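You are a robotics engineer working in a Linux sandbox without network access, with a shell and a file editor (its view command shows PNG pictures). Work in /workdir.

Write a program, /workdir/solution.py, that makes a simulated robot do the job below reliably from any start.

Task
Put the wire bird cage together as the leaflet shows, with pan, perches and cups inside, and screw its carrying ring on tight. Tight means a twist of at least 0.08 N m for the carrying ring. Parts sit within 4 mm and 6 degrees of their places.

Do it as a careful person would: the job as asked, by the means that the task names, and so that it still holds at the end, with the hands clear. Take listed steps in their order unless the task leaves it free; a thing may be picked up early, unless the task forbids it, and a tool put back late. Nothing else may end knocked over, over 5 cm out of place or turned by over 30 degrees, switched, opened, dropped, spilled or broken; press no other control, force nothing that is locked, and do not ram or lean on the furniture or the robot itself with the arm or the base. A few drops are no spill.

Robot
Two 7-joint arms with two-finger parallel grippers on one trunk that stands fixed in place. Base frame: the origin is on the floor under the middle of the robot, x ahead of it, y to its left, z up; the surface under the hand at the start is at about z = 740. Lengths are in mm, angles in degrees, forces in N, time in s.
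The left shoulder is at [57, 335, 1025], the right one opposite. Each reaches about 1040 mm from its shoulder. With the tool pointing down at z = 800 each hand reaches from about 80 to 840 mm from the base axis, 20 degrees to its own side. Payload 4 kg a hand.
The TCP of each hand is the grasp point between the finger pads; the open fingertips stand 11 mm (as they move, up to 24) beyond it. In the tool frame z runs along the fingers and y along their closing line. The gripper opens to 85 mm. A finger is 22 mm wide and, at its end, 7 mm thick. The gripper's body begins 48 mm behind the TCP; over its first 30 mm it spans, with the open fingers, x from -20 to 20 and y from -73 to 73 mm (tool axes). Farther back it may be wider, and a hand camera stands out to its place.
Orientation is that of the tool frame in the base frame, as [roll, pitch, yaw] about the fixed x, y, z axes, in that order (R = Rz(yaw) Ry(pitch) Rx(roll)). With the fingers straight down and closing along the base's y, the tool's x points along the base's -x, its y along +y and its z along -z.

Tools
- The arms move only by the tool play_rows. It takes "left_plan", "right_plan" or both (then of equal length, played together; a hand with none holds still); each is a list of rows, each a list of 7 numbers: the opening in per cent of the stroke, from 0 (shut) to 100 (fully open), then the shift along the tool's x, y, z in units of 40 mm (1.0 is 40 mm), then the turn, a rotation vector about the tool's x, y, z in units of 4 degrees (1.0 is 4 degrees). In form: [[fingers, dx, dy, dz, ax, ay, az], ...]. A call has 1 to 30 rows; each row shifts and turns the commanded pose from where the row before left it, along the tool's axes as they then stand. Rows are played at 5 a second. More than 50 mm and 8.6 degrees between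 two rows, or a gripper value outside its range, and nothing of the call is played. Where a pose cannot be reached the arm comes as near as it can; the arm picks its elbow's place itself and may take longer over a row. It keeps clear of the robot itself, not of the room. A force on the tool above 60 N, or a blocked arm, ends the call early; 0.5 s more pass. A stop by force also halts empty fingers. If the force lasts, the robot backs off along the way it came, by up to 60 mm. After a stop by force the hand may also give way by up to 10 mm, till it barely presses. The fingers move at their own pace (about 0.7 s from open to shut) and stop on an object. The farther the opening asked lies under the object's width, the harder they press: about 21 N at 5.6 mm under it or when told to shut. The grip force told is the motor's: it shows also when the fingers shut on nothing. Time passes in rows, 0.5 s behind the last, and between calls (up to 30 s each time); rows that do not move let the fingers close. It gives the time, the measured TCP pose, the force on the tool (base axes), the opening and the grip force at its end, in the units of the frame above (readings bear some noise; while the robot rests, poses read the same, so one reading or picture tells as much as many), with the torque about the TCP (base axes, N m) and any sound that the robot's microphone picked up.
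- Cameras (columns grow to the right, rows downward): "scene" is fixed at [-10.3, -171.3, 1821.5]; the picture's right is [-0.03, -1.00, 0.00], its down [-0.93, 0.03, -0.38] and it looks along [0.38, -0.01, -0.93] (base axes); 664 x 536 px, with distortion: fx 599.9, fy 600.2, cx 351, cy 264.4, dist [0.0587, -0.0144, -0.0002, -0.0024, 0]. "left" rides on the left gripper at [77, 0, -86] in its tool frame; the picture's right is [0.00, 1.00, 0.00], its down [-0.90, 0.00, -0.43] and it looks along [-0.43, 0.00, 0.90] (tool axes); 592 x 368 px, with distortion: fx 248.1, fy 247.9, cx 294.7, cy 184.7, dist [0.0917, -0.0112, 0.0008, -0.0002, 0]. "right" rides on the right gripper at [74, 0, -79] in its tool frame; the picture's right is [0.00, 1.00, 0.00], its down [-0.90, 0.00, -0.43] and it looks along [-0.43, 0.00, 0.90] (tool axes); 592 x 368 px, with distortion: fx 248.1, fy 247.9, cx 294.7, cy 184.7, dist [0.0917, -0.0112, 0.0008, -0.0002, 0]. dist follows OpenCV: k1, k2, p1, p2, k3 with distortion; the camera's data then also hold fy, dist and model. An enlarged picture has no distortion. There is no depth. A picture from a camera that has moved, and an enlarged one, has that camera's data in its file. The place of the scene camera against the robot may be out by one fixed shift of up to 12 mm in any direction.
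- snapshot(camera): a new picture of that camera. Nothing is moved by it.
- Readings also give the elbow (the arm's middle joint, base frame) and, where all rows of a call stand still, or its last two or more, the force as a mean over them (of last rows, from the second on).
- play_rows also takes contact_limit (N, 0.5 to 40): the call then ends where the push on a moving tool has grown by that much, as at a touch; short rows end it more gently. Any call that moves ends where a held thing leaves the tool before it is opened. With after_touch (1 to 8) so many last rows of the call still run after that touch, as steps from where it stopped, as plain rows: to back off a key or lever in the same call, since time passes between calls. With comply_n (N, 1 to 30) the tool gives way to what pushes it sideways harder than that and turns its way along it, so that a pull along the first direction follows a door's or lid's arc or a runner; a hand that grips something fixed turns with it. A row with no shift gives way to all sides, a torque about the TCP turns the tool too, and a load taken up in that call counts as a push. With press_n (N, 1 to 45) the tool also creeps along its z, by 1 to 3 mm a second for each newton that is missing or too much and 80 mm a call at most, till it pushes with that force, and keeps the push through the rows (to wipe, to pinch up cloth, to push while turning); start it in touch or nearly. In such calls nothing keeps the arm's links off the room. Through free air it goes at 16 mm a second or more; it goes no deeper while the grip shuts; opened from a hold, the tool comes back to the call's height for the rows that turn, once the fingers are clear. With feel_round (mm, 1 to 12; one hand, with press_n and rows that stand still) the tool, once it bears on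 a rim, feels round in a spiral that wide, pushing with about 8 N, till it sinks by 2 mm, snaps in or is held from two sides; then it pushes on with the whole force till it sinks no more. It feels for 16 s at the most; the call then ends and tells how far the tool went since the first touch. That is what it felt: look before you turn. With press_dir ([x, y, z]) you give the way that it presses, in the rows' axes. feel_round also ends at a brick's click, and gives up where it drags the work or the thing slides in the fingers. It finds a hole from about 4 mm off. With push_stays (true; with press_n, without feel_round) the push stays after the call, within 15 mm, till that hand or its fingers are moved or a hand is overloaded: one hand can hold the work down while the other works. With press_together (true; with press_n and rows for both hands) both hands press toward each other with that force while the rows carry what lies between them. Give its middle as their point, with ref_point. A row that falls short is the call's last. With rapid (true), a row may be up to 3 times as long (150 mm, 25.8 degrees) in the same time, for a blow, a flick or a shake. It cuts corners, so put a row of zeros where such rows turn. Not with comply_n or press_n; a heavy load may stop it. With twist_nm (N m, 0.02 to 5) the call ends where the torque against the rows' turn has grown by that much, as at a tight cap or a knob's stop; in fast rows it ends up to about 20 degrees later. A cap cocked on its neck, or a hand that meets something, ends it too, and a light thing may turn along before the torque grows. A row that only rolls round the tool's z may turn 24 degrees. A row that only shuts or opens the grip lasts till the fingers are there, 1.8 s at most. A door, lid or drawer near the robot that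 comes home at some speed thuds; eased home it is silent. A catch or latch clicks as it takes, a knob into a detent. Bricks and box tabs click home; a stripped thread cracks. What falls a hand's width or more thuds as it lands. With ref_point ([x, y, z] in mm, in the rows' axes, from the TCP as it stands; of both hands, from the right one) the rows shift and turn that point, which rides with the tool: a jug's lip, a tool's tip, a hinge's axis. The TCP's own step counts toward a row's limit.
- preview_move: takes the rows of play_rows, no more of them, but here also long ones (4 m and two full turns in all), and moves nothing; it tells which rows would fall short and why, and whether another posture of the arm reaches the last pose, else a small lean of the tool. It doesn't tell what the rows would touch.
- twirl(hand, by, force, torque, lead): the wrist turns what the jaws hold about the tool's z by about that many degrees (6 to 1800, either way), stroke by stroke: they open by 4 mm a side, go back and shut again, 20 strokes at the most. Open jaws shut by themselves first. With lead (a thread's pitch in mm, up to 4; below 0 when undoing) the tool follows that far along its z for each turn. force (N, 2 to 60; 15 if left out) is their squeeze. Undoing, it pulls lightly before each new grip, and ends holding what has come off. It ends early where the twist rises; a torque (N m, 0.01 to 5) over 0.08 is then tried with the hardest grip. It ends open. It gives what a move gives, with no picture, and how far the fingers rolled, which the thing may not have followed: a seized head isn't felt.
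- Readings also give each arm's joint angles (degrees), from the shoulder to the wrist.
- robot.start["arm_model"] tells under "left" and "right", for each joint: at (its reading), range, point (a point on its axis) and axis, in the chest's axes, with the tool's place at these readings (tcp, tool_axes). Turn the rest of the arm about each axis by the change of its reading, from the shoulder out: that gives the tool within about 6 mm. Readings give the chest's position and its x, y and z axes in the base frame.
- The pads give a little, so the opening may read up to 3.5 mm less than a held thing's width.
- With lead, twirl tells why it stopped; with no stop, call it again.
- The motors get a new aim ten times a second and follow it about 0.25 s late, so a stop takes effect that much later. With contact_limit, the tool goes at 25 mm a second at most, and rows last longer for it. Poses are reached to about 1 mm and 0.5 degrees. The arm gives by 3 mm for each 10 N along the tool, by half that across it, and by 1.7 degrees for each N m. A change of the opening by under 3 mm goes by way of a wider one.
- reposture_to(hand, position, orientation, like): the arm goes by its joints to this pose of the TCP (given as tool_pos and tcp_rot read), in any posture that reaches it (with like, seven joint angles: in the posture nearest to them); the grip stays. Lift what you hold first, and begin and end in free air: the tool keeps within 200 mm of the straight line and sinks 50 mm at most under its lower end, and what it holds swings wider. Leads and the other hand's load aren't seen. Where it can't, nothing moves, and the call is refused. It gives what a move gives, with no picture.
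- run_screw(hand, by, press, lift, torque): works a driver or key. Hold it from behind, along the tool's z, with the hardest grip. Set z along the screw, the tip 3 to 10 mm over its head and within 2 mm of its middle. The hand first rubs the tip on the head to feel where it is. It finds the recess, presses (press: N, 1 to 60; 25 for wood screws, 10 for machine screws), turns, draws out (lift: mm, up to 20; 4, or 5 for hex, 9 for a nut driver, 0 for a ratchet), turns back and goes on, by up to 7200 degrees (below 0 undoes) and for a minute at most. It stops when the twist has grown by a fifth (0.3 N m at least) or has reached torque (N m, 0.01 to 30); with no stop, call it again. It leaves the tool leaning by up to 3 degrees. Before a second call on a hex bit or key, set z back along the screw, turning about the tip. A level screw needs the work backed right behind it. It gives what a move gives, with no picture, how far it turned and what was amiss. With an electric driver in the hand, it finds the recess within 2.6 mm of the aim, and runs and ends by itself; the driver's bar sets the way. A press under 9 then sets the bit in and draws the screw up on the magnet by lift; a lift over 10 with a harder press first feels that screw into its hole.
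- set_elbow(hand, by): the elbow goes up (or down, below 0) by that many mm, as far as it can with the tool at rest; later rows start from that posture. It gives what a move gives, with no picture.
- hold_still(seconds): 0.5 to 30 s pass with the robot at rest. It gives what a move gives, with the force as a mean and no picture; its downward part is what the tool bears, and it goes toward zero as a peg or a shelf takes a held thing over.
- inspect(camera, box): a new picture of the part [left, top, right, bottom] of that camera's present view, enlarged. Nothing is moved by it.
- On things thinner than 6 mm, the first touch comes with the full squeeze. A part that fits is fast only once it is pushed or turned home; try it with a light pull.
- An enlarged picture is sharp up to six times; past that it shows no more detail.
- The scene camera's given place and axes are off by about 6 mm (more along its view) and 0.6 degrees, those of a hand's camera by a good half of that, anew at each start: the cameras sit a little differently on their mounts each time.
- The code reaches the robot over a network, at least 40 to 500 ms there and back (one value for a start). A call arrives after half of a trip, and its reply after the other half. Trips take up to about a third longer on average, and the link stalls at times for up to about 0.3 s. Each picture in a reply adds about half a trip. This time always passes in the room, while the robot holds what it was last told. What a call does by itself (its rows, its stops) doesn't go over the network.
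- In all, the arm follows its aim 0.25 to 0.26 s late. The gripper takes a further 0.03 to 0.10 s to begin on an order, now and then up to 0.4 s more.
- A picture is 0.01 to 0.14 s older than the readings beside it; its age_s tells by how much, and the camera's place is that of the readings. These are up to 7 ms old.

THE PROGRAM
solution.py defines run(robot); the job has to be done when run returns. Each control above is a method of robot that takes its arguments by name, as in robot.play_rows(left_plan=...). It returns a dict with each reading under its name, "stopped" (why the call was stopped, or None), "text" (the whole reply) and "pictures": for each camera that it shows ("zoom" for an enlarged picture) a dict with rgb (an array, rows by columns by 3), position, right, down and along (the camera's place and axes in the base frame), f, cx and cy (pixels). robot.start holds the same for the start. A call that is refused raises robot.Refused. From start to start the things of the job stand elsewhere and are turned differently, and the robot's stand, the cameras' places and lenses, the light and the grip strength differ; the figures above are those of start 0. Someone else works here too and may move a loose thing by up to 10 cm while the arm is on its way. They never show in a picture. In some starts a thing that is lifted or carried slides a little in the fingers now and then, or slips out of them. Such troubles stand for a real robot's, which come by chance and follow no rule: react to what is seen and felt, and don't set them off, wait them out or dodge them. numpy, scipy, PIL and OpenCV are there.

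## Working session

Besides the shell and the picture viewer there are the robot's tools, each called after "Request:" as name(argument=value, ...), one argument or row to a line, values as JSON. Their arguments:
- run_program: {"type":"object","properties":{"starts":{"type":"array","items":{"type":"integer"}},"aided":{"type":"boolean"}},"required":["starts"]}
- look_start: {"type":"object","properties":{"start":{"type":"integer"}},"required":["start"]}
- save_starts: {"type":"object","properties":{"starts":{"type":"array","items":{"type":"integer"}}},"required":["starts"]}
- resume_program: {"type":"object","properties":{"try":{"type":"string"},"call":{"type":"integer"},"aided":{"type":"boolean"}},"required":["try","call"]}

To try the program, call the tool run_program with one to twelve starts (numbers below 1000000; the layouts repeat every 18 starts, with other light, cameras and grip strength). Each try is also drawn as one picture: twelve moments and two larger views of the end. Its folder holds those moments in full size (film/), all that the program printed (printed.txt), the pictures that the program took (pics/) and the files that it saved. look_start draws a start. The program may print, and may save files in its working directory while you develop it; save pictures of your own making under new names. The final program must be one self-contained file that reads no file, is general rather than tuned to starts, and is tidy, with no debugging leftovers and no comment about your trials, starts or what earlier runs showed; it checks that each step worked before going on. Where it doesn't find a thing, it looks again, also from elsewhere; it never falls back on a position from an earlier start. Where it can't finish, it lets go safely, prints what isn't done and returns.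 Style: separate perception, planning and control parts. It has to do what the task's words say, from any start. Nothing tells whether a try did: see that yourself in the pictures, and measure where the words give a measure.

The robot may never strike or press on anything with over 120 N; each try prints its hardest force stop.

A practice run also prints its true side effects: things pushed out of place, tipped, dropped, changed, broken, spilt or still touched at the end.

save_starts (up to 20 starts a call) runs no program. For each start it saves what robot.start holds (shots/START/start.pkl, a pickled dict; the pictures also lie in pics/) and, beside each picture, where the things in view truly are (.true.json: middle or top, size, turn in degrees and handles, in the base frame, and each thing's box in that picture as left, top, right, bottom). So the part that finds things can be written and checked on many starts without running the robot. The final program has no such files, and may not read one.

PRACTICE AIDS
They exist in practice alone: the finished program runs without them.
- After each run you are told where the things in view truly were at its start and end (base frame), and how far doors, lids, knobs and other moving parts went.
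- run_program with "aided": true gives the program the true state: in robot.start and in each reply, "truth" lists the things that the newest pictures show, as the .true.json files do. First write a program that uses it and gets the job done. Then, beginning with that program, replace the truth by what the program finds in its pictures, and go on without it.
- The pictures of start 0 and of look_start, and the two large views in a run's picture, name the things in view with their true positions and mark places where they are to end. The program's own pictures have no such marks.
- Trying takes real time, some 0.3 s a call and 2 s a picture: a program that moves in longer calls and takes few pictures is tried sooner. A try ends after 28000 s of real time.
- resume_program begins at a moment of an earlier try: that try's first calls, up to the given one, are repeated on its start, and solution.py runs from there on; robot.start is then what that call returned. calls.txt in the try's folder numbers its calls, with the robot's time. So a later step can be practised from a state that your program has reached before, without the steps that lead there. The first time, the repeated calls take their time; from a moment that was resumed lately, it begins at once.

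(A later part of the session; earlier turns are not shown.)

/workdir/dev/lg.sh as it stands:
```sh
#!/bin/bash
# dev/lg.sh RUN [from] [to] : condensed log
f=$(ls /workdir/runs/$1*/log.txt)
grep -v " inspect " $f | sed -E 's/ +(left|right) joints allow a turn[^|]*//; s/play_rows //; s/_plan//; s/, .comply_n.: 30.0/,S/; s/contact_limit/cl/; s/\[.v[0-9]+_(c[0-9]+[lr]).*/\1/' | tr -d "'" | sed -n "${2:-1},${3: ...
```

```bash
cd /workdir; W=250 dev/lg.sh 015_start12 1 140
```

```text
  fit 0 PADS q=0.99 n=240 [ 562.69  415.34 1010.04] yaw -179.89 lean 179.83 moved [-0.88  3.84  0.76 -0.1   0.14 -0.21] c1l
  fit 1 PADS q=0.98 n=238 [ 447.88  -98.56 1067.95] yaw -179.94 lean 179.63 moved [ 0.82  1.74  3.35 -0.16 -0.33 -0.06] c2r
## cal [np.True_, np.True_]
3 7.4 {right: 30}  r [452.9, -292.7, 875.4] [180.0, 0.3, -48.1] F[0.2, -0.4, 0.5] M[0.01, 0.0, 0.03] gap 84.9 J[23, 25, 24, 111, -14, 46, -39]
4 9.4 {right: 7}  r [452.7, -329.9, 836.7] [179.8, 0.2, -93.7] F[-0.6, -0.4, -0.5] M[0.01, 0.0, 0.0] gap 84.9 J[24, 31, 34, 115, -26, 42, -68]
  fit 2 PAN q=1.00 n=188 [ 393.03 -347.36  751.58] yaw -94.07 lean 0.26 moved [ 1.28  1.13  2.58 -0.26  0.03 -0.07] c5r
6 11.2 {right: 4,S}  r [453.5, -331.3, 805.7] [179.9, -0.3, -94.0] F[0.9, -0.4, 0.5] M[0.02, -0.02, 0.0] gap 27.5 J[22, 35, 31, 116, -29, 37, -66]
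7 12.8 {right: 5,S, cl: 4}  r [455.0, -332.3, 778.6] [179.9, -0.3, -94.0] F[0.2, 0.3, 0.3] M[-0.02, 0.02, 0.01] gap 27.5 J[19, 38, 28, 117, -32, 33, -63]
8 14.1 {right: 1}  r [455.1, -332.2, 778.9] [180.0, -0.3, -94.5] F[-0.2, -0.8, 0.8] M[-0.04, -0.02, 0.0] gap 2.7 J[20, 38, 28, 117, -32, 33, -64]
9 15.7 {right: 5,S}  r [454.9, -331.7, 824.3] [-179.9, -0.2, -94.5] F[0.1, -0.1, 0.0] M[0.0, -0.06, 0.01] gap 2.7 J[23, 33, 33, 115, -27, 40, -68]
10 21.6 {right: 22}  r [374.9, -45.8, 944.7] [-179.9, -0.5, 9.5] F[0.5, -0.3, -1.5] M[0.08, 0.04, -0.01] gap 2.7 J[50, 21, 11, 100, -4, 58, -28]
11 26.7 {left: 20}  l [523.0, 27.6, 1063.2] [-180.0, 29.0, 48.1] F[0.2, 0.8, -0.9] M[0.02, -0.03, 0.0] gap 85.4 J[16, 42, -6, 49, -23, 99, -71]
  fit 3 PAN q=0.85 n=123 [ 401.12 -101.47  913.43] yaw 9.39 lean 0.67 moved [-3.48  1.54 -3.99  0.71 -0.01 -0.44] c12l
  fit 4 BASE q=0.97 n=600 [ 403.79 -102.04  739.22] yaw -170.19 lean 0.26 moved [ 0.21  0.   -0.78 -0.22  0.13 -0.19] c12l
13 28.3 {right: 2,S}  r [376.9, -46.4, 931.6] [179.5, -0.4, 9.9] F[-0.6, -0.1, -1.5] M[0.02, 0.06, 0.01] gap 2.7 J[50, 23, 11, 101, -4, 57, -28]
14 29.7 {right: 3,S, cl: 3}  r [377.0, -46.7, 913.3] [179.5, -0.4, 9.9] F[-0.3, 0.4, -0.6] M[0.04, 0.02, -0.01] gap 2.7 J[50, 24, 11, 103, -5, 54, -27]
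15 31.9 {right: 8,S}  r [377.7, -46.6, 787.0] [179.5, -0.4, 9.9] F[-0.2, 1.1, -1.4] M[0.08, 0.01, 0.01] gap 2.7 J[47, 37, 8, 110, -7, 33, -25]
16 33.8 {right: 6, press_n: 4, press_dir: [-0.0069812602979615525, -0.008726322838859518, 0.9999375546974744]}  r [377.8, -46.3, 783.9] [179.5, -0.3, 9.9] F[0.1, 0.4, 1.1] M[0.06, 0.03, -0.01] gap 2.7 J[47, 38, 8, 110, -8, 33, -25]
## landed [ 0.5  -0.03 -0.12 -0.27  0.15  0.08] [0.1 0.4 1.1]
17 35.0 {right: 1}  r [377.6, -46.4, 781.8] [179.5, -0.3, 9.9] F[-0.5, -0.5, 0.2] M[0.01, 0.01, -0.02] gap 22.9 J[47, 38, 8, 110, -8, 33, -25]
18 37.7 {right: 10,S}  r [377.2, -46.3, 955.7] [179.5, -0.4, 9.9] F[-0.4, -0.5, -0.8] M[0.02, -0.01, 0.03] gap 22.9 J[49, 21, 10, 98, -3, 61, -29]
  fit 5 BASE q=0.90 n=600 [ 403.59 -102.01  739.42] yaw -170.20 lean 0.32 moved [ 0.19 -0.07  0.2  -0.07  0.02 -0.01] c19l
  fit 6 PAN q=0.92 n=133 [ 406.1  -103.57  754.21] yaw 10.95 lean 0.29 moved [ 2.25 -1.9   0.79 -0.57  0.08  1.15] c19l
## check tin pan 0.92 [ 2.25 -1.9   0.79 -0.57  0.08  1.15]
CHECKPOINT 19
## done tin pan 19 37.7
20 40.8 {left: 9}  l [606.7, 205.1, 949.9] [-176.2, 0.1, 86.9] F[0.3, -0.1, 0.2] M[0.01, 0.01, 0.01] gap 85.4 J[18, 41, 12, 64, -9, 79, -94]
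  fit 7 LONG_WALL q=0.75 n=600 [592.74 205.16 749.75] yaw -91.79 lean 3.99 moved [ 1.43 -2.59  0.08  0.02  0.27  1.23] c21l
22 42.7 {left: 4,S}  l [603.0, 204.1, 918.2] [-175.9, -0.4, 88.2] F[-0.6, -0.4, -0.3] M[0.01, 0.04, 0.07] gap 27.2 J[19, 43, 13, 68, -9, 74, -95]
23 44.4 {left: 5,S, cl: 4}  l [602.7, 204.1, 892.5] [-175.9, -0.4, 88.2] F[0.2, 0.3, 0.1] M[0.01, -0.02, 0.04] gap 27.2 J[19, 44, 12, 70, -9, 71, -95]
24 45.8 {left: 1}  l [603.2, 204.1, 892.6] [-176.2, -0.4, 87.8] F[1.2, 0.9, -0.4] M[-0.05, -0.17, -0.21] gap 2.8 J[19, 44, 12, 71, -9, 70, -94]
25 47.4 {left: 5,S}  l [602.7, 203.9, 936.8] [-175.9, -0.4, 88.2] F[0.3, 0.3, -0.6] M[0.02, -0.02, 0.02] gap 2.3 J[19, 42, 13, 66, -9, 77, -95]
26 50.8 {right: 13}  r [398.7, -469.4, 1086.4] [-179.8, 0.0, 9.9] F[0.4, -0.4, -0.4] M[0.04, 0.0, 0.01] gap 22.9 J[5, 8, 32, 92, -4, 82, 38]
27 56.0 {left: 19}  l [392.9, -35.2, 1060.4] [-179.6, 0.0, 9.7] F[0.0, 0.2, -0.3] M[0.0, 0.0, 0.0] gap 2.7 J[44, 26, -7, 70, 3, 84, -60]
28 61.0 {right: 20}  r [299.5, -184.7, 1059.4] [-179.9, 30.0, -120.0] F[0.7, -0.3, -0.1] M[0.01, 0.03, -0.03] gap 85.2 J[8, -19, 3, 127, -28, 57, -113]
  fit 8 LONG_WALL q=0.95 n=600 [393.56 -33.42 912.32] yaw -170.23 lean 1.08 moved [-0.81  0.84 -4.95  0.2  -0.94 -0.45] c29r
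  fit 9 BASE q=0.89 n=600 [ 404.9  -102.11  740.22] yaw -170.15 lean 0.09 moved [-1.28  0.32  0.8   0.33 -0.08  0.05] c29r
30 62.9 {left: 2,S}  l [389.8, -33.3, 1049.3] [179.8, -1.0, 9.8] F[0.7, -0.2, -0.7] M[0.02, -0.01, -0.03] gap 2.7 J[44, 25, -7, 74, 4, 81, -60]
  fit 10 LONG_WALL q=0.90 n=1496 [391.31 -34.08 901.22] yaw -169.65 lean 0.77 moved [ 1.7   0.69  0.07  0.37 -0.47  0.6 ] c31r
  fit 11 BASE q=0.90 n=1376 [ 404.5  -102.12  740.89] yaw -170.09 lean 0.09 moved [ 0.4  -0.05  0.67  0.04 -0.05  0.06] c31r
34 65.8 {left: 1,S}  l [389.8, -33.7, 1049.6] [-179.6, -1.5, 9.3] F[-0.1, 0.3, 0.3] M[-0.05, -0.03, 0.0] gap 2.7 J[44, 25, -7, 74, 4, 81, -60]
35 67.0 {left: 3,S, cl: 3}  l [390.0, -34.1, 1043.7] [-179.7, -1.3, 9.4] F[0.1, 0.4, -0.6] M[-0.06, 0.01, 0.04] gap 2.7 J[44, 26, -7, 74, 4, 80, -60] STOP stopped in row 3 (left hand): the force on the tool changed by as much as was asked; the comman
## stuck [  0.38   0.99 140.84   0.01  -0.21   0.05]
36 68.1 {left: 2,S}  l [389.5, -34.0, 1049.4] [-179.7, -1.5, 9.3] F[0.6, 0.8, -0.6] M[-0.03, 0.01, 0.0] gap 2.7 J[44, 25, -7, 74, 4, 81, -60]
  fit 12 LONG_WALL q=0.89 n=1490 [392.55 -33.79 901.66] yaw -170.11 lean 0.32 moved [-0.39  0.56  0.32  0.22 -0.01  0.03] c37r
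  fit 13 BASE q=0.92 n=1370 [ 404.6  -102.23  740.9 ] yaw -170.08 lean 0.08 moved [-0.09  0.12  0.01 -0.02  0.01  0.01] c37r
40 71.0 {left: 1,S}  l [389.4, -32.9, 1050.2] [-179.7, -1.5, 9.3] F[0.8, -0.5, -0.9] M[-0.04, 0.0, 0.04] gap 2.7 J[44, 25, -7, 74, 4, 81, -60]
41 72.2 {left: 3,S, cl: 3}  l [389.4, -33.4, 1043.3] [-179.7, -1.4, 9.4] F[0.9, -0.1, -0.8] M[-0.03, -0.01, 0.06] gap 2.7 J[44, 25, -7, 75, 4, 80, -60] STOP stopped in row 3 (left hand): the force on the tool changed by as much as was asked; the comm
## stuck [  0.26   0.59 140.74   0.25  -0.13   0.08]
42 73.2 {left: 2,S}  l [389.3, -33.4, 1049.4] [-179.7, -1.5, 9.3] F[-0.4, -0.9, -0.6] M[-0.02, 0.01, 0.0] gap 2.7 J[44, 25, -7, 74, 4, 81, -60]
  fit 14 LONG_WALL q=0.88 n=1491 [392.38 -33.86 901.81] yaw -170.03 lean 0.61 moved [ 0.09  0.66  0.15  0.29 -0.02  0.08] c43r
  fit 15 BASE q=0.91 n=1369 [ 404.56 -102.29  741.  ] yaw -170.09 lean 0.11 moved [ 0.05  0.05  0.1   0.04 -0.03 -0.01] c43r
46 76.1 {left: 1,S}  l [389.3, -32.2, 1049.1] [-179.7, -1.5, 9.3] F[1.3, 0.0, -0.3] M[0.0, 0.0, -0.02] gap 2.7 J[44, 25, -7, 74, 4, 81, -60]
47 77.4 {left: 3,S, cl: 3}  l [389.7, -32.9, 1032.1] [-179.7, -1.2, 9.4] F[0.0, -0.9, -1.4] M[-0.06, 0.15, 0.08] gap 2.7 J[44, 26, -7, 76, 4, 78, -60]
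48 79.7 {left: 8,S}  l [390.0, -33.5, 906.1] [-179.7, -1.4, 9.5] F[0.3, -1.7, -0.4] M[-0.13, 0.12, 0.12] gap 2.7 J[45, 32, -6, 90, 5, 58, -62]
49 81.5 {left: 6, press_n: 4, press_dir: [-0.024432178152653156, 0.005234400842710787, 0.9996877861205142]}  l [390.4, -33.0, 903.9] [-179.8, -1.2, 9.5] F[0.9, -1.2, 3.3] M[-0.04, 0.18, 0.11] gap 2.7 J[44, 32, -6, 90, 5, 57, -62]
## landed [-0.15  1.06  1.44  0.59 -0.32  0.27] [ 0.9 -1.2  3.3]
50 82.5 {left: 1}  l [389.1, -32.4, 901.5] [-179.8, -1.2, 9.5] F[0.6, -0.1, 0.3] M[0.02, -0.03, -0.03] gap 22.6 J[44, 32, -6, 91, 5, 57, -62]
51 84.2 {left: 5,S}  l [389.4, -33.1, 957.3] [-179.9, -1.2, 9.5] F[0.3, 0.8, 0.6] M[0.0, 0.03, 0.02] gap 22.6 J[44, 29, -6, 85, 4, 66, -61]
  fit 16 BASE q=0.87 n=600 [ 404.73 -101.71  740.57] yaw -170.13 lean 0.12 moved [-0.27 -0.55 -0.43  0.   -0.01 -0.03] c52r
  fit 17 LONG_WALL q=0.93 n=600 [393.77 -30.69 753.97] yaw -170.23 lean 0.31 moved [-1.38 -1.32 -0.45 -0.42  0.04 -0.1 ] c52r
## check long cage wall 0.93 [-1.38 -1.32 -0.45 -0.42  0.04 -0.1 ]
CHECKPOINT 52
## done long cage wall 52 84.2
53 89.2 {left: 16}  l [536.3, 214.4, 949.0] [175.4, -29.9, -91.0] F[-0.3, 0.1, -0.3] M[0.01, 0.01, 0.0] gap 85.2 J[-36, 47, -58, 85, 9, 65, 76]
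  fit 18 LONG_WALL q=0.99 n=600 [526.38 210.88 749.26] yaw -93.15 lean 3.68 moved [-0.48  0.98 -0.15  0.32 -0.07 -0.15] c54l
55 91.2 {left: 4,S}  l [536.1, 215.1, 915.8] [175.6, -29.8, -90.7] F[0.9, 0.3, -0.4] M[0.01, 0.02, 0.03] gap 28.1 J[-35, 49, -57, 88, 11, 60, 77]
56 92.8 {left: 5,S, cl: 4}  l [535.6, 214.7, 890.9] [175.6, -29.8, -90.7] F[0.5, 0.2, -0.2] M[0.01, 0.01, 0.0] gap 28.1 J[-35, 51, -56, 90, 12, 57, 77]
57 94.0 {left: 1}  l [534.9, 215.2, 891.6] [176.0, -29.7, -91.0] F[-0.9, 0.2, 0.0] M[-0.02, 0.09, -0.08] gap 2.8 J[-35, 51, -56, 90, 12, 56, 77]
58 95.7 {left: 5,S}  l [535.7, 215.0, 936.5] [176.2, -29.7, -91.0] F[-0.7, 0.0, -1.5] M[-0.02, 0.02, 0.02] gap 2.8 J[-36, 47, -58, 87, 10, 62, 77]
59 98.4 {right: 10}  r [396.1, -470.3, 1088.0] [179.8, 0.3, -119.9] F[-0.3, -0.6, -0.5] M[0.02, -0.01, -0.02] gap 85.2 J[-6, 7, 20, 91, -3, 82, -94]
60 105.6 {left: 23}  l [416.3, -172.2, 1061.9] [-179.7, -30.0, 10.0] F[0.0, 0.2, -0.9] M[-0.02, 0.02, 0.02] gap 2.8 J[77, 38, 18, 58, 18, 77, -76]
61 108.0 {right: 7}  r [327.2, -320.9, 1062.7] [-179.8, 29.6, -119.8] F[-0.3, 0.8, 0.0] M[-0.05, 0.01, 0.0] gap 85.2 J[-7, -11, 21, 120, -27, 71, -82]
  fit 19 LONG_WALL q=0.96 n=600 [ 427.38 -167.73  919.11] yaw 10.05 lean 2.85 moved [ 6.49  0.99 -0.25  0.38 -2.62  0.18] c62r
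  fit 20 BASE q=0.82 n=600 [ 404.3  -100.93  740.28] yaw -170.11 lean 0.23 moved [ 0.29 -0.84 -0.28  0.11  0.01  0.01] c62r
63 109.7 {left: 2,S}  l [412.2, -171.9, 1045.8] [179.3, -27.0, 10.4] F[0.1, -0.3, -0.9] M[-0.01, 0.07, -0.01] gap 2.8 J[76, 37, 17, 61, 16, 75, -76]
64 110.5 {left: 1,S}  l [411.9, -170.9, 1043.6] [179.4, -27.0, 10.3] F[0.1, -0.7, -0.8] M[-0.01, -0.03, 0.01] gap 2.8 J[76, 37, 17, 61, 16, 75, -76]
65 111.4 {left: 1,S}  l [411.9, -170.6, 1044.8] [179.4, -27.0, 10.3] F[-0.1, 0.5, -0.9] M[0.01, 0.01, 0.04] gap 2.8 J[76, 37, 17, 61, 16, 75, -76]
  fit 21 LONG_WALL q=0.88 n=1531 [ 414.19 -172.41  899.08] yaw 10.68 lean 1.19 moved [-2.42 -2.16 -2.53 -0.82  0.06  0.64] c66r
  fit 22 BASE q=0.80 n=1736 [ 403.94 -101.46  740.5 ] yaw -170.15 lean 0.33 moved [ 0.45  0.46  0.21  0.09 -0.06 -0.03] c66r
69 114.2 {left: 1,S}  l [414.4, -171.2, 1047.9] [-179.8, -27.0, 9.1] F[0.6, 0.1, -1.0] M[-0.01, -0.05, 0.03] gap 2.8 J[75, 38, 16, 60, 16, 76, -75]
70 115.1 {left: 1,S}  l [413.8, -170.4, 1047.9] [-179.8, -27.0, 9.1] F[0.6, 0.0, -0.7] M[0.01, 0.02, -0.04] gap 2.8 J[75, 37, 16, 60, 16, 76, -75]
71 116.4 {left: 3,S, cl: 3}  l [413.8, -171.0, 1030.4] [-179.9, -27.0, 9.3] F[0.3, -0.6, -1.1] M[0.0, 0.0, 0.12] gap 2.8 J[76, 38, 16, 62, 16, 73, -76]
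72 118.6 {left: 8,S}  l [413.9, -171.3, 903.9] [-179.9, -27.0, 9.3] F[0.2, 0.1, -1.0] M[-0.05, 0.0, 0.12] gap 2.8 J[76, 44, 17, 75, 17, 56, -83]
73 120.5 {left: 6, press_n: 4, press_dir: [-0.45399049973954675, 0.0015550989608664328, 0.8910051671081703]}  l [415.0, -171.2, 902.3] [-179.9, -26.8, 9.4] F[0.1, 0.2, 2.7] M[-0.08, 0.21, 0.06] gap 2.8 J[76, 44, 17, 75, 17, 56, -83]
## landed [ 0.37 -0.8   1.66 -0.23  0.27  0.25] [0.1 0.2 2.7]
74 121.5 {left: 1}  l [413.9, -171.2, 899.2] [-179.3, -27.3, 9.1] F[0.3, 0.6, 0.6] M[0.02, -0.02, -0.01] gap 22.7 J[77, 45, 17, 75, 18, 56, -84]
75 123.2 {left: 5,S}  l [413.6, -171.5, 957.2] [-179.4, -27.3, 9.1] F[0.3, -0.3, -0.7] M[0.05, -0.03, 0.03] gap 22.7 J[76, 41, 17, 70, 17, 63, -81]
  fit 23 BASE q=0.82 n=600 [ 404.04 -101.3   740.44] yaw -170.09 lean 0.27 moved [-0.13 -0.14 -0.06 -0.05  0.01  0.05] c76r
  fit 24 LONG_WALL q=0.93 n=600 [ 416.66 -170.19  755.11] yaw 9.73 lean 0.14 moved [ 0.57  0.4   0.34  0.3   0.08 -0.18] c76r
## check long cage wall 0.93 [ 0.57  0.4   0.34  0.3   0.08 -0.18]
CHECKPOINT 76
## done long cage wall 76 123.2
77 127.8 {left: 16}  l [365.7, 220.4, 950.5] [176.2, 0.4, -93.0] F[-0.5, 0.0, 0.1] M[0.02, -0.03, -0.02] gap 85.1 J[-16, 16, -43, 112, 11, 60, 61]
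  fit 25 DOOR_WALL q=0.95 n=600 [357.44 220.51 749.21] yaw -93.39 lean 3.33 moved [-0.32  1.3   0.08  0.67 -0.02 -0.39] c78l
79 129.7 {left: 4,S}  l [366.0, 220.4, 917.9] [176.6, 0.0, -93.4] F[0.1, 0.3, 0.6] M[0.0, -0.01, 0.02] gap 28.2 J[-14, 19, -41, 115, 14, 54, 59]
80 131.4 {left: 5,S, cl: 4}  l [366.2, 220.3, 892.5] [176.6, 0.0, -93.4] F[-0.3, 0.4, 0.1] M[0.04, 0.0, -0.01] gap 28.2 J[-12, 22, -40, 118, 17, 49, 56]
81 132.6 {left: 1}  l [365.9, 220.4, 892.4] [176.4, 0.0, -93.4] F[-1.2, -0.6, 0.2] M[-0.01, 0.12, 0.05] gap 2.3 J[-12, 22, -40, 118, 17, 50, 56]
82 134.3 {left: 5,S}  l [365.7, 220.1, 937.3] [176.6, 0.0, -93.4] F[1.1, 0.3, -0.6] M[0.03, -0.02, -0.01] gap 2.3 J[-15, 17, -42, 113, 12, 57, 60]
83 138.6 {left: 15}  l [305.4, -116.4, 1063.2] [179.5, -0.2, -80.1] F[-0.1, -0.4, -1.5] M[0.02, -0.01, -0.02] gap 2.3 J[40, 33, -40, 66, 20, 88, 4]
84 142.3 {right: 14}  r [429.5, -206.6, 1044.4] [179.6, 29.4, -36.1] F[0.1, 0.3, -0.7] M[0.02, 0.03, -0.01] gap 85.2 J[8, 27, 6, 79, -20, 98, -36]
  fit 26 DOOR_WALL q=0.99 n=539 [ 304.72 -116.92  921.3 ] yaw -80.05 lean 0.50 moved [-0.11 -0.24  1.33 -0.18 -0.05  0.04] c85r
  fit 27 BASE q=0.77 n=600 [ 404.59 -102.32  740.62] yaw -170.07 lean 0.27 moved [-0.37  1.1   0.17 -0.    0.05  0.02] c85r
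86 144.1 {left: 3,S}  l [306.7, -118.9, 1043.2] [179.6, -0.1, -80.1] F[0.5, 0.5, -1.7] M[-0.01, 0.0, 0.0] gap 2.3 J[40, 34, -40, 68, 21, 85, 4]
  fit 28 DOOR_WALL q=0.96 n=1452 [ 305.29 -119.76  901.13] yaw -80.02 lean 0.56 moved [ 0.07 -0.86  0.03 -0.13 -0.15  0.03] c87r
  fit 29 BASE q=0.87 n=1402 [ 404.34 -102.28  741.22] yaw -169.91 lean 0.25 moved [ 0.24 -0.08  0.6  -0.01 -0.    0.16] c87r
90 147.1 {left: 1,S}  l [306.3, -118.8, 1044.4] [179.5, -0.2, -80.1] F[0.1, 0.0, -0.5] M[-0.02, -0.05, -0.01] gap 2.3 J[40, 34, -40, 68, 21, 85, 4]
91 147.9 {left: 1,S}  l [306.4, -118.8, 1044.4] [179.6, -0.2, -80.1] F[0.5, -0.1, -0.5] M[-0.01, 0.0, -0.02] gap 2.3 J[40, 34, -40, 68, 21, 85, 4]
92 149.3 {left: 3,S, cl: 3}  l [307.5, -118.8, 1027.2] [179.5, 0.0, -80.1] F[-0.3, 0.0, 0.1] M[0.1, 0.02, 0.03] gap 2.3 J[39, 34, -40, 70, 21, 83, 3]
93 151.5 {left: 8,S}  l [306.6, -119.9, 900.2] [179.5, -0.2, -80.1] F[-3.3, 0.2, -0.9] M[0.01, -0.01, 0.05] gap 2.3 J[40, 40, -36, 84, 25, 63, -1]
94 153.3 {left: 6, press_n: 4, press_dir: [-0.003490651415223732, -0.008726482333333396, 0.9999558309539394]}  l [307.0, -120.0, 897.6] [179.5, -0.1, -80.1] F[-2.6, 0.8, 1.6] M[-0.03, 0.0, 0.06] gap 2.3 J[40, 41, -36, 84, 25, 63, -1]
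## landed [ 1.05 -0.23  0.3  -0.53 -0.09 -0.11] [-2.6  0.8  1.6]
95 155.2 {left: 1}  l [307.0, -120.0, 897.7] [179.6, -0.1, -80.1] F[0.1, 0.8, -0.4] M[0.01, 0.01, 0.0] gap 23.0 J[40, 41, -36, 84, 25, 63, -1]
96 156.9 {left: 5,S}  l [306.4, -119.8, 957.9] [179.6, -0.3, -80.1] F[-0.4, 0.7, -0.1] M[-0.01, -0.02, -0.02] gap 23.0 J[40, 37, -38, 79, 22, 71, 2]
  fit 30 BASE q=0.74 n=600 [ 404.7  -103.1   740.79] yaw -169.75 lean 0.32 moved [-0.21  0.87 -0.43  0.07 -0.02  0.16] c97r
  fit 31 DOOR_WALL q=0.89 n=600 [ 305.39 -121.02  755.17] yaw -79.86 lean 0.46 moved [ 0.04 -0.42  0.32 -0.42  0.25 -0.11] c97r
## check cage door wall 0.89 [ 0.04 -0.42  0.32 -0.42  0.25 -0.11]
CHECKPOINT 97
## done cage door wall 97 156.9
98 163.2 {left: 24}  l [443.9, 213.3, 949.5] [-174.0, -14.5, 85.4] F[-0.3, 0.7, 0.5] M[-0.01, -0.04, 0.0] gap 85.2 J[32, 26, 10, 95, 8, 71, -112]
  fit 32 RINGED_WALL q=0.63 n=600 [427.18 216.13 751.91] yaw -92.49 lean 6.88 moved [ 0.38 -2.17  2.21 -0.87  0.4   0.56] c99l
```

```bash
cd /workdir; W=200 dev/lg.sh 015_start7 28 140
```

```text
21 48.9 {left: 21}  l [577.2, 152.2, 952.1] [176.1, 0.1, -95.0] F[0.4, 1.3, -0.3] M[0.03, 0.0, 0.03] gap 85.4 J[5, 42, -27, 67, 17, 79, 65]
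  fit 7 LONG_WALL q=0.96 n=600 [565.97 152.12 749.89] yaw -95.12 lean 4.48 moved [ 0.75 -1.4   0.31 -0.48  0.11 -0.11] c22l
23 51.1 {left: 4,S}  l [576.9, 150.7, 918.5] [175.7, 0.0, -94.9] F[-0.1, 0.0, -0.1] M[0.01, -0.03, -0.02] gap 28.1 J[5, 44, -26, 70, 17, 74, 64]
24 52.9 {left: 5,S, cl: 4}  l [576.7, 150.6, 891.9] [175.7, -0.1, -94.9] F[0.8, -0.3, 0.1] M[-0.01, -0.01, 0.04] gap 28.1 J[5, 46, -26, 72, 18, 71, 64]
25 54.2 {left: 1}  l [576.7, 150.7, 891.7] [175.7, -0.1, -94.9] F[0.2, 0.6, -0.2] M[0.0, -0.02, -0.01] gap 2.2 J[5, 46, -26, 72, 18, 71, 64]
26 56.0 {left: 5,S}  l [576.7, 150.1, 936.8] [175.7, -0.1, -94.9] F[0.1, -1.1, -0.4] M[0.01, 0.02, 0.0] gap 2.2 J[5, 43, -27, 68, 17, 77, 64]
27 59.0 {right: 11}  r [401.8, -470.5, 1088.8] [-179.9, -0.1, 16.8] F[-0.3, 0.7, 0.0] M[0.0, -0.01, 0.01] gap 22.8 J[-21, 8, 2, 90, 0, 82, 40]
28 64.2 {left: 17}  l [358.3, -102.5, 1059.6] [180.0, -0.2, -162.5] F[-0.3, -0.1, -1.4] M[0.01, 0.03, 0.0] gap 2.2 J[34, 36, -43, 62, 24, 90, 91]
29 69.4 {right: 20}  r [276.1, -249.1, 1058.1] [179.8, 29.4, -120.1] F[-0.6, 0.4, -0.2] M[-0.01, -0.01, 0.01] gap 85.3 J[-31, -21, -6, 128, -33, 74, -86]
  fit 8 LONG_WALL q=0.83 n=600 [ 359.79 -101.09  917.67] yaw -162.25 lean 0.35 moved [-1.13 -0.4   0.1   0.24 -0.47  0.45] c30r
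  fit 9 BASE q=0.86 n=600 [ 380.06 -168.47  739.77] yaw -162.90 lean 0.08 moved [-0.37 -0.23 -0.15  0.18 -0.2  -0.02] c30r
31 71.4 {left: 2,S}  l [356.8, -102.2, 1043.4] [179.9, 0.4, -163.5] F[0.9, -0.5, -0.8] M[0.0, 0.0, -0.01] gap 2.2 J[34, 36, -43, 65, 24, 87, 91]
32 72.4 {left: 1,S}  l [357.2, -102.1, 1042.9] [-180.0, -0.1, -163.0] F[-0.5, 0.1, -1.9] M[-0.02, -0.01, -0.02] gap 2.2 J[34, 36, -43, 65, 24, 87, 91]
  fit 10 LONG_WALL q=0.88 n=1461 [ 357.47 -104.18  902.37] yaw -162.36 lean 1.24 moved [ 2.    2.61  1.58  0.89 -0.46  0.39] c33r
  fit 11 BASE q=0.91 n=1378 [ 380.07 -168.93  740.43] yaw -162.81 lean 0.16 moved [ 0.12  0.45  0.65 -0.04 -0.13  0.09] c33r
36 75.7 {left: 1,S}  l [357.8, -101.8, 1041.5] [179.3, 0.7, -163.5] F[0.6, 0.2, -0.3] M[-0.01, 0.04, 0.03] gap 2.2 J[35, 37, -43, 65, 25, 88, 91]
37 76.9 {left: 3,S, cl: 3}  l [358.2, -102.7, 1036.6] [179.5, 0.5, -163.3] F[-0.5, -0.1, -0.2] M[-0.03, -0.03, 0.08] gap 2.2 J[34, 37, -43, 66, 24, 87, 91] STOP stopped in row 3 (left hand): the force
## stuck [  0.62   1.73 141.68   0.41  -0.05   0.15]
38 78.0 {left: 2,S}  l [358.3, -102.3, 1041.9] [179.5, 0.6, -163.4] F[0.0, -0.2, -0.5] M[-0.01, 0.01, -0.05] gap 2.2 J[35, 37, -43, 65, 24, 88, 91]
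  fit 12 LONG_WALL q=0.87 n=1454 [ 359.5  -103.47  902.18] yaw -162.60 lean 0.65 moved [ 0.56  0.62  0.81  0.14 -0.17  0.16] c39r
  fit 13 BASE q=0.90 n=1381 [ 380.03 -168.94  740.42] yaw -162.83 lean 0.21 moved [ 0.04 -0.01 -0.01  0.02 -0.05 -0.02] c39r
42 81.4 {left: 1,S}  l [357.6, -100.7, 1041.5] [179.5, 0.6, -163.4] F[0.5, 0.1, -0.6] M[0.04, 0.01, -0.02] gap 2.2 J[34, 36, -43, 65, 24, 87, 91]
43 82.3 {left: 1,S}  l [358.7, -100.2, 1041.4] [179.5, 0.6, -163.4] F[0.0, 0.0, -1.2] M[-0.04, 0.02, -0.01] gap 2.2 J[34, 36, -43, 65, 24, 87, 91]
44 83.3 {left: 1,S}  l [357.6, -100.8, 1040.8] [179.5, 0.6, -163.4] F[0.0, 0.1, -1.2] M[0.0, 0.0, -0.01] gap 2.2 J[34, 36, -43, 65, 24, 87, 91]
45 84.4 {left: 1,S}  l [358.6, -100.0, 1040.8] [179.5, 0.6, -163.4] F[0.6, -0.4, -1.4] M[-0.01, 0.02, 0.01] gap 2.2 J[34, 36, -43, 65, 24, 87, 91]
46 85.3 {left: 1,S}  l [357.4, -100.9, 1041.5] [179.5, 0.6, -163.4] F[0.5, -0.9, -1.6] M[-0.01, 0.01, -0.02] gap 2.2 J[34, 36, -43, 65, 24, 87, 91]
47 86.3 {left: 1,S}  l [358.7, -100.0, 1041.3] [179.5, 0.6, -163.4] F[-0.4, -0.2, -0.6] M[-0.03, -0.01, 0.0] gap 2.2 J[34, 36, -43, 65, 24, 87, 91]
48 87.2 {left: 1,S}  l [357.5, -100.9, 1040.9] [179.5, 0.6, -163.4] F[0.2, 0.9, -0.9] M[0.02, -0.01, -0.01] gap 2.2 J[34, 36, -43, 65, 24, 87, 91]
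49 88.2 {left: 1,S}  l [358.6, -100.2, 1040.7] [179.5, 0.6, -163.4] F[0.0, -0.4, -1.3] M[-0.03, 0.0, -0.04] gap 2.2 J[34, 36, -43, 65, 24, 87, 91]
50 89.3 {left: 3,S, cl: 3}  l [359.4, -99.9, 1038.3] [179.5, 0.5, -163.3] F[-0.6, 0.3, -0.7] M[0.03, 0.03, 0.0] gap 2.2 J[34, 36, -43, 66, 24, 87, 91] STOP stopped in row 2 (left hand): the force on t
## stuck [ -0.68   0.08 144.24   0.53  -0.18   0.33]
51 90.2 {left: 1,S}  l [359.1, -100.4, 1041.2] [179.5, 0.6, -163.4] F[0.2, -0.5, -0.9] M[0.02, 0.0, 0.02] gap 2.2 J[34, 36, -43, 65, 24, 87, 91]
  fit 14 LONG_WALL q=0.88 n=1449 [ 361.2  -101.06  902.24] yaw -162.49 lean 0.58 moved [-1.01 -0.21  0.77 -0.06  0.53  0.11] c52r
  fit 15 BASE q=0.89 n=1366 [ 379.93 -168.97  740.48] yaw -162.84 lean 0.19 moved [ 0.11  0.    0.06  0.    0.01 -0.  ] c52r
55 93.6 {left: 1,S}  l [358.2, -101.8, 1040.0] [178.9, 0.4, -163.9] F[0.1, 0.7, -2.1] M[-0.01, -0.06, 0.03] gap 2.2 J[35, 37, -43, 64, 24, 88, 91]
56 94.5 {left: 1,S}  l [358.1, -101.7, 1041.3] [179.0, 0.4, -163.9] F[0.3, -0.3, -1.3] M[-0.01, -0.01, 0.0] gap 2.2 J[35, 37, -43, 64, 24, 88, 91]
57 95.6 {left: 3,S, cl: 3}  l [358.8, -101.5, 1038.6] [179.0, 0.4, -163.9] F[0.5, 1.2, -1.6] M[0.02, -0.01, -0.02] gap 2.2 J[35, 37, -43, 65, 24, 88, 91] STOP stopped in row 2 (left hand): the force o
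## stuck [ -0.55   0.01 145.23  -0.04   0.24  -0.15]
58 96.5 {left: 1,S}  l [358.6, -101.7, 1040.5] [179.0, 0.4, -163.9] F[0.0, -0.6, -0.6] M[0.0, 0.02, -0.01] gap 2.2 J[35, 37, -43, 64, 24, 88, 92]
  fit 16 LONG_WALL q=0.88 n=1466 [ 361.04 -101.23  901.23] yaw -163.04 lean 0.52 moved [-1.13  0.23 -0.3   0.09  0.45 -0.05] c59r
  fit 17 BASE q=0.90 n=1363 [ 379.93 -169.04  740.58] yaw -162.78 lean 0.20 moved [ 0.02  0.06  0.1  -0.02 -0.01  0.06] c59r
62 99.9 {left: 1,S}  l [356.1, -102.0, 1041.1] [179.0, 0.4, -163.9] F[-0.2, 0.5, -0.2] M[-0.01, -0.03, -0.02] gap 2.2 J[35, 37, -43, 64, 24, 88, 91]
63 100.8 {left: 1,S}  l [357.0, -103.1, 1041.0] [179.0, 0.4, -163.9] F[-0.2, 0.0, 0.0] M[-0.02, 0.02, -0.01] gap 2.2 J[35, 37, -43, 64, 24, 88, 91]
64 101.8 {left: 1,S}  l [357.1, -101.4, 1040.7] [179.0, 0.4, -163.9] F[-0.5, 0.1, -1.6] M[0.0, 0.0, 0.05] gap 2.2 J[35, 37, -43, 65, 24, 88, 91]
65 102.7 {left: 1,S}  l [356.7, -102.0, 1040.6] [179.0, 0.5, -163.9] F[0.5, -0.2, 0.1] M[-0.01, -0.02, 0.01] gap 2.2 J[35, 37, -43, 65, 24, 88, 91]
66 103.6 {left: 1,S}  l [357.5, -101.8, 1040.9] [178.8, -0.4, -163.4] F[0.1, 0.6, 0.3] M[-0.04, 0.01, 0.01] gap 2.2 J[34, 37, -43, 64, 24, 88, 91]
67 104.5 {left: 1,S}  l [359.3, -102.3, 1040.7] [178.9, -0.3, -163.6] F[-0.2, 0.8, -2.2] M[0.02, 0.03, -0.01] gap 2.2 J[34, 37, -43, 64, 24, 88, 92]
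68 105.5 {left: 1,S}  l [359.2, -102.2, 1040.9] [178.9, -0.3, -163.6] F[-0.5, -0.5, -0.4] M[0.02, 0.02, 0.02] gap 2.2 J[34, 37, -43, 64, 24, 88, 92]
69 106.4 {left: 1,S}  l [357.9, -101.6, 1040.7] [178.9, -0.3, -163.6] F[-0.1, -1.0, -1.2] M[0.0, 0.01, -0.01] gap 2.2 J[34, 37, -43, 64, 24, 88, 92]
70 107.5 {left: 3,S, cl: 3}  l [357.3, -102.1, 1039.6] [178.9, -0.3, -163.7] F[-0.6, 0.6, -0.8] M[0.02, 0.02, -0.02] gap 2.2 J[34, 37, -43, 64, 24, 88, 92] STOP stopped in row 2 (left hand): the force
## stuck [  1.56  -0.01 145.78  -0.04   0.    -0.06]
71 108.4 {left: 1,S}  l [358.0, -101.8, 1041.8] [179.0, -0.3, -163.6] F[-0.6, -0.1, -0.8] M[-0.03, 0.0, 0.03] gap 2.2 J[34, 37, -43, 64, 24, 88, 92]
  fit 18 LONG_WALL q=0.88 n=1457 [ 358.   -101.91  902.42] yaw -162.75 lean 0.49 moved [ 0.81 -0.13 -0.09 -0.14 -0.3  -0.01] c72r
  fit 19 BASE q=0.90 n=1357 [ 379.97 -169.02  740.6 ] yaw -162.78 lean 0.18 moved [-0.05 -0.01  0.01 -0.    0.02 -0.  ] c72r
75 111.4 {left: 1,S}  l [359.0, -101.2, 1040.0] [178.9, -0.3, -163.6] F[-0.2, -0.4, -1.2] M[0.0, -0.03, -0.01] gap 2.2 J[34, 37, -43, 64, 24, 88, 92]
76 112.4 {left: 1,S}  l [359.4, -102.2, 1041.0] [178.9, -0.3, -163.6] F[-0.1, -0.1, -0.6] M[-0.01, 0.01, 0.0] gap 2.2 J[34, 37, -43, 64, 24, 88, 92]
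77 113.6 {left: 3,S, cl: 3}  l [359.5, -102.6, 1037.7] [179.2, -0.5, -163.4] F[0.7, -1.4, -1.1] M[0.05, 0.0, -0.01] gap 2.2 J[34, 37, -43, 64, 24, 88, 92] STOP stopped in row 3 (left hand): the force 
## stuck [  0.9    1.71 143.78   0.12  -0.52   0.24]
78 114.5 {left: 1,S}  l [359.7, -102.8, 1040.9] [179.2, -0.4, -163.4] F[-0.3, 0.1, -0.4] M[-0.02, 0.02, 0.01] gap 2.2 J[34, 37, -43, 64, 24, 88, 92]
79 115.4 {left: 1,S}  l [359.9, -100.8, 1041.4] [179.2, -0.5, -163.4] F[0.1, 0.4, -1.2] M[-0.05, 0.01, 0.01] gap 2.2 J[34, 37, -43, 64, 24, 88, 92]
  fit 20 LONG_WALL q=0.87 n=1465 [ 358.7  -101.92  901.66] yaw -162.54 lean 0.79 moved [ 0.95  0.11 -0.38  0.04 -0.07  0.01] c80r
  fit 21 BASE q=0.90 n=1370 [ 379.91 -169.    740.56] yaw -162.81 lean 0.21 moved [ 0.05 -0.04 -0.04 -0.01 -0.03 -0.03] c80r
83 118.5 {left: 1,S}  l [360.1, -100.7, 1040.9] [179.2, -0.5, -163.4] F[0.7, -0.3, 0.2] M[-0.01, 0.0, 0.04] gap 2.2 J[34, 37, -43, 64, 24, 88, 92]
84 119.4 {left: 1,S}  l [359.9, -100.8, 1041.6] [179.2, -0.5, -163.4] F[0.1, 0.1, -1.1] M[-0.02, -0.03, 0.03] gap 2.2 J[34, 37, -43, 64, 24, 88, 92]
85 120.4 {left: 1,S}  l [361.2, -100.3, 1041.3] [179.2, -0.5, -163.4] F[-0.5, 0.8, -1.1] M[-0.02, -0.03, 0.02] gap 2.2 J[34, 37, -43, 64, 24, 88, 92]
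86 121.3 {left: 1,S}  l [359.4, -99.8, 1041.1] [179.2, -0.4, -163.4] F[-0.8, 1.0, -0.3] M[-0.01, -0.01, -0.01] gap 2.2 J[34, 37, -43, 64, 24, 88, 92]
87 122.3 {left: 1,S}  l [359.8, -100.9, 1040.9] [179.2, -0.5, -163.4] F[-0.2, -0.1, -1.1] M[0.02, -0.02, 0.01] gap 2.2 J[34, 37, -43, 64, 24, 88, 92]
88 123.2 {left: 1,S}  l [360.9, -100.1, 1041.7] [179.2, -0.5, -163.4] F[-0.1, 0.2, 0.0] M[0.01, 0.02, 0.01] gap 2.2 J[34, 37, -43, 64, 24, 88, 92]
89 124.2 {left: 1,S}  l [359.8, -100.7, 1041.5] [179.2, -0.4, -163.4] F[0.7, -1.1, -0.4] M[0.01, 0.02, 0.04] gap 2.2 J[34, 37, -43, 64, 24, 88, 92]
90 125.3 {left: 3,S, cl: 3}  l [359.7, -100.7, 1038.4] [179.2, -0.4, -163.4] F[0.1, -0.1, 0.4] M[-0.01, 0.02, 0.01] gap 2.2 J[34, 37, -43, 64, 24, 88, 92] STOP stopped in row 2 (left hand): the force 
## stuck [  0.92   0.1  144.14   0.17  -0.46   0.27]
91 126.2 {left: 1,S}  l [359.7, -100.9, 1041.5] [179.2, -0.5, -163.4] F[-1.0, -0.3, -1.7] M[0.01, 0.01, 0.02] gap 2.2 J[34, 37, -43, 64, 24, 88, 92]
```

```bash
cd /workdir; ls runs/015_start7/fits | head -50 | tr '\n' ' '; cat dev/mont.py; python3 dev/mont.py a 1 1 0 runs/015_start7/fits/010_*.jpg runs/015_start7/fits/014_*.jpg runs/015_start7/fits/020_*.jpg
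```

```text
000.pkl 000_PADS.jpg 001.pkl 001_PADS.jpg 002.pkl 002_PAN.jpg 003.pkl 003_PAN.jpg 004.pkl 004_BASE.jpg 005.pkl 005_BASE.jpg 006.pkl 006_PAN.jpg 007.pkl 007_LONG_WALL.jpg 008.pkl 008_LONG_WALL.jpg 009.pkl 009_BASE.jpg 010.pkl 010_LONG_WALL.jpg 011.pkl 011_BASE.jpg 012.pkl 012_LONG_WALL.jpg 013.pkl 013_BASE.jpg 014.pkl 014_LONG_WALL.jpg 015.pkl 015_BASE.jpg 016.pkl 016_LONG_WALL.jpg 017.pkl 017_BASE.jpg 018.pkl 018_LONG_WALL.jpg 019.pkl 019_BASE.jpg 020.pkl 020_LONG_WALL.jpg 021.pkl 021_BASE.jpg import sys,glob,numpy as np,cv2,os
# usage: mont.py out cols scale rot files...
out,cols,scale,rot=sys.argv[1],int(sys.argv[2]),float(sys.argv[3]),int(sys.argv[4])
ims=[]
for f in sys.argv[5:]:
    im=cv2.imread(f)
    if rot: im=im[::-1,::-1].copy()
    im=cv2.resize(im,None,fx=scale,fy=scale,interpolation=cv2.INTER_CUBIC if scale>1 else cv2.INTER_AREA)
    cv2.putText(im,os.path.basename(f)[:-4],(4,im.shape[0]-6),0,0.45,(0,255,255),1)
    ims.append(im)
H=max(i.shape[0] for i in ims);W=max(i.shape[1] for i in ims)
ims=[cv2.copyMakeBorder(i,0,H-i.shape[0],0,W-i.shape[1],0) for i in ims]
while len(ims)%cols: ims.append(np.zeros_like(ims[0]))
cv2.imwrite(out,np.vstack([np.hstack(ims[i:i+cols]) for i in range(0,len(ims),cols)]))Traceback (most recent call last):
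  File "/workdir/dev/mont.py", line 14, in <module>
    cv2.imwrite(out,np.vstack([np.hstack(ims[i:i+cols]) for i in range(0,len(ims),cols)]))
    ~~~~~~~~~~~^^^^^^^^^^^^^^^^^^^^^^^^^^^^^^^^^^^^^^^^^^^^^^^^^^^^^^^^^^^^^^^^^^^^^^^^^^^
cv2.error: OpenCV(4.12.0) /io/opencv/modules/imgcodecs/src/loadsave.cpp:1051: error: (-2:Unspecified error) could not find a writer for the specified extension in function 'imwrite_'
```

View /workdir/view/a.png

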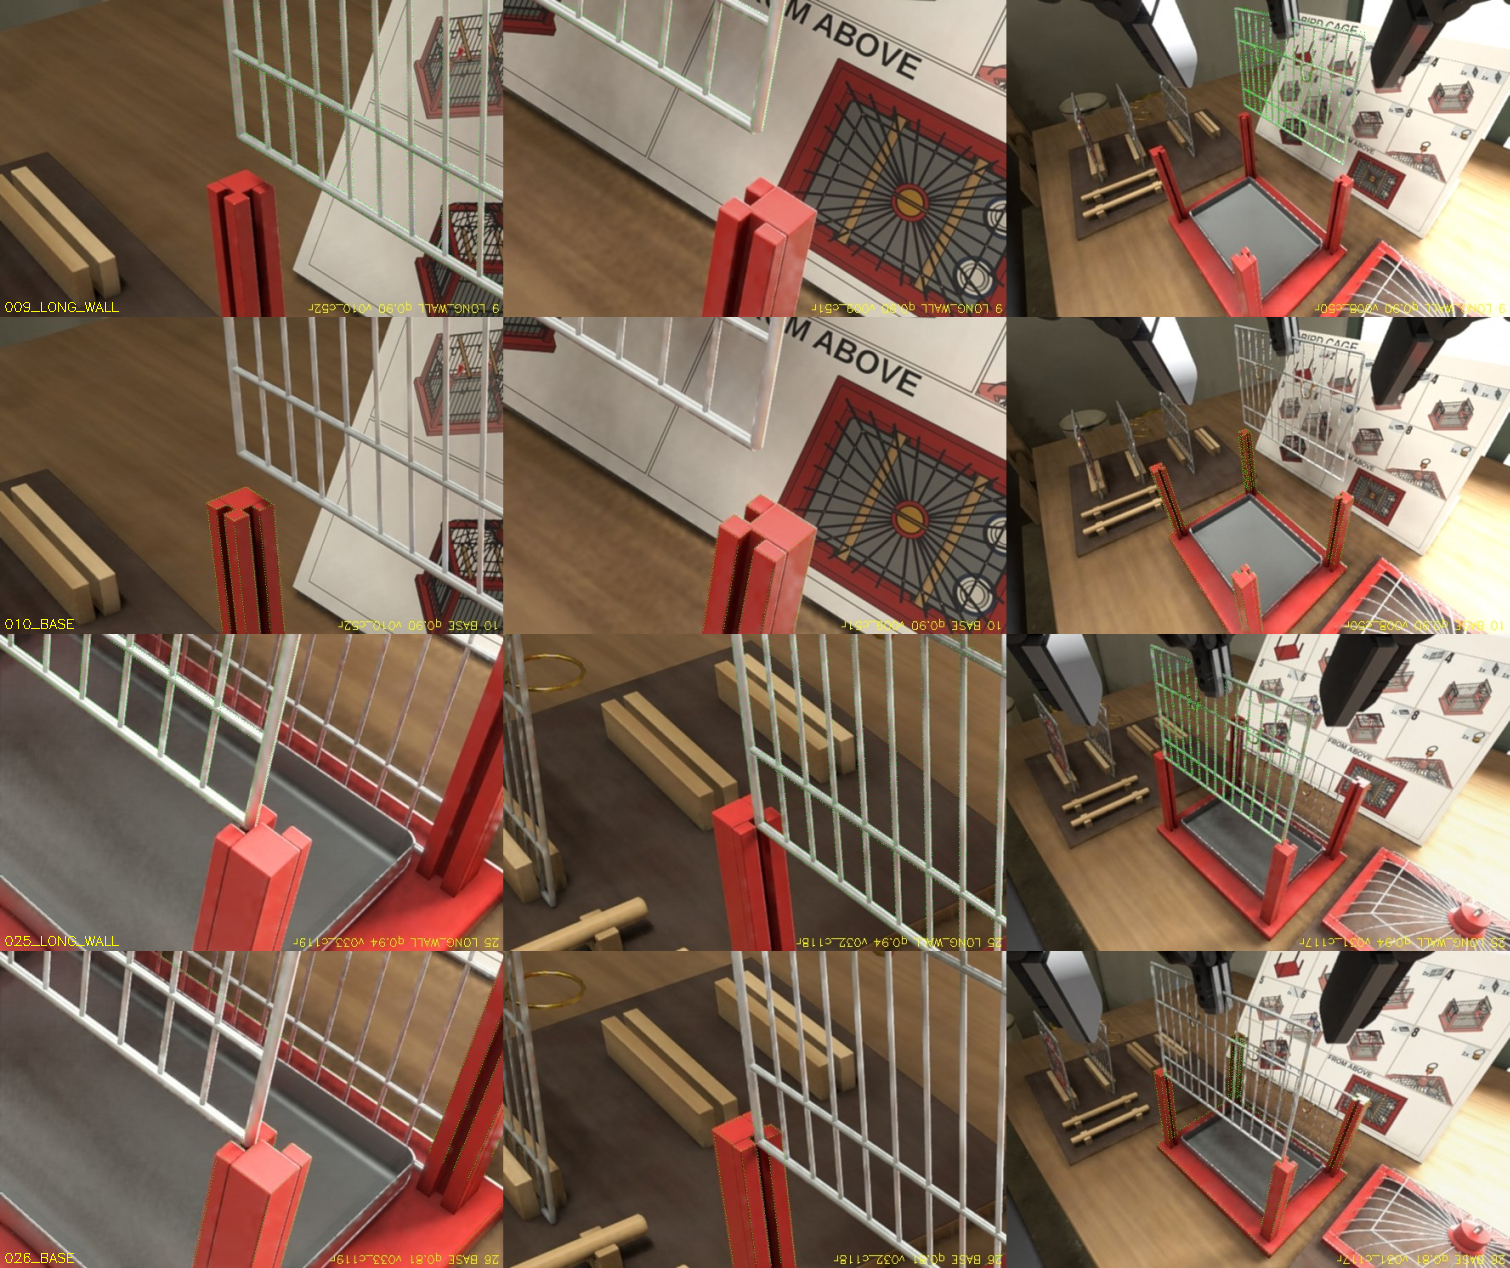

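```bash
cd /workdir; python3 dev/mont.py view/a.png 1 0.9 1 runs/015_start7/fits/010_*.jpg runs/015_start7/fits/014_*.jpg runs/015_start7/fits/020_*.jpg
```

```text
(no output)
```

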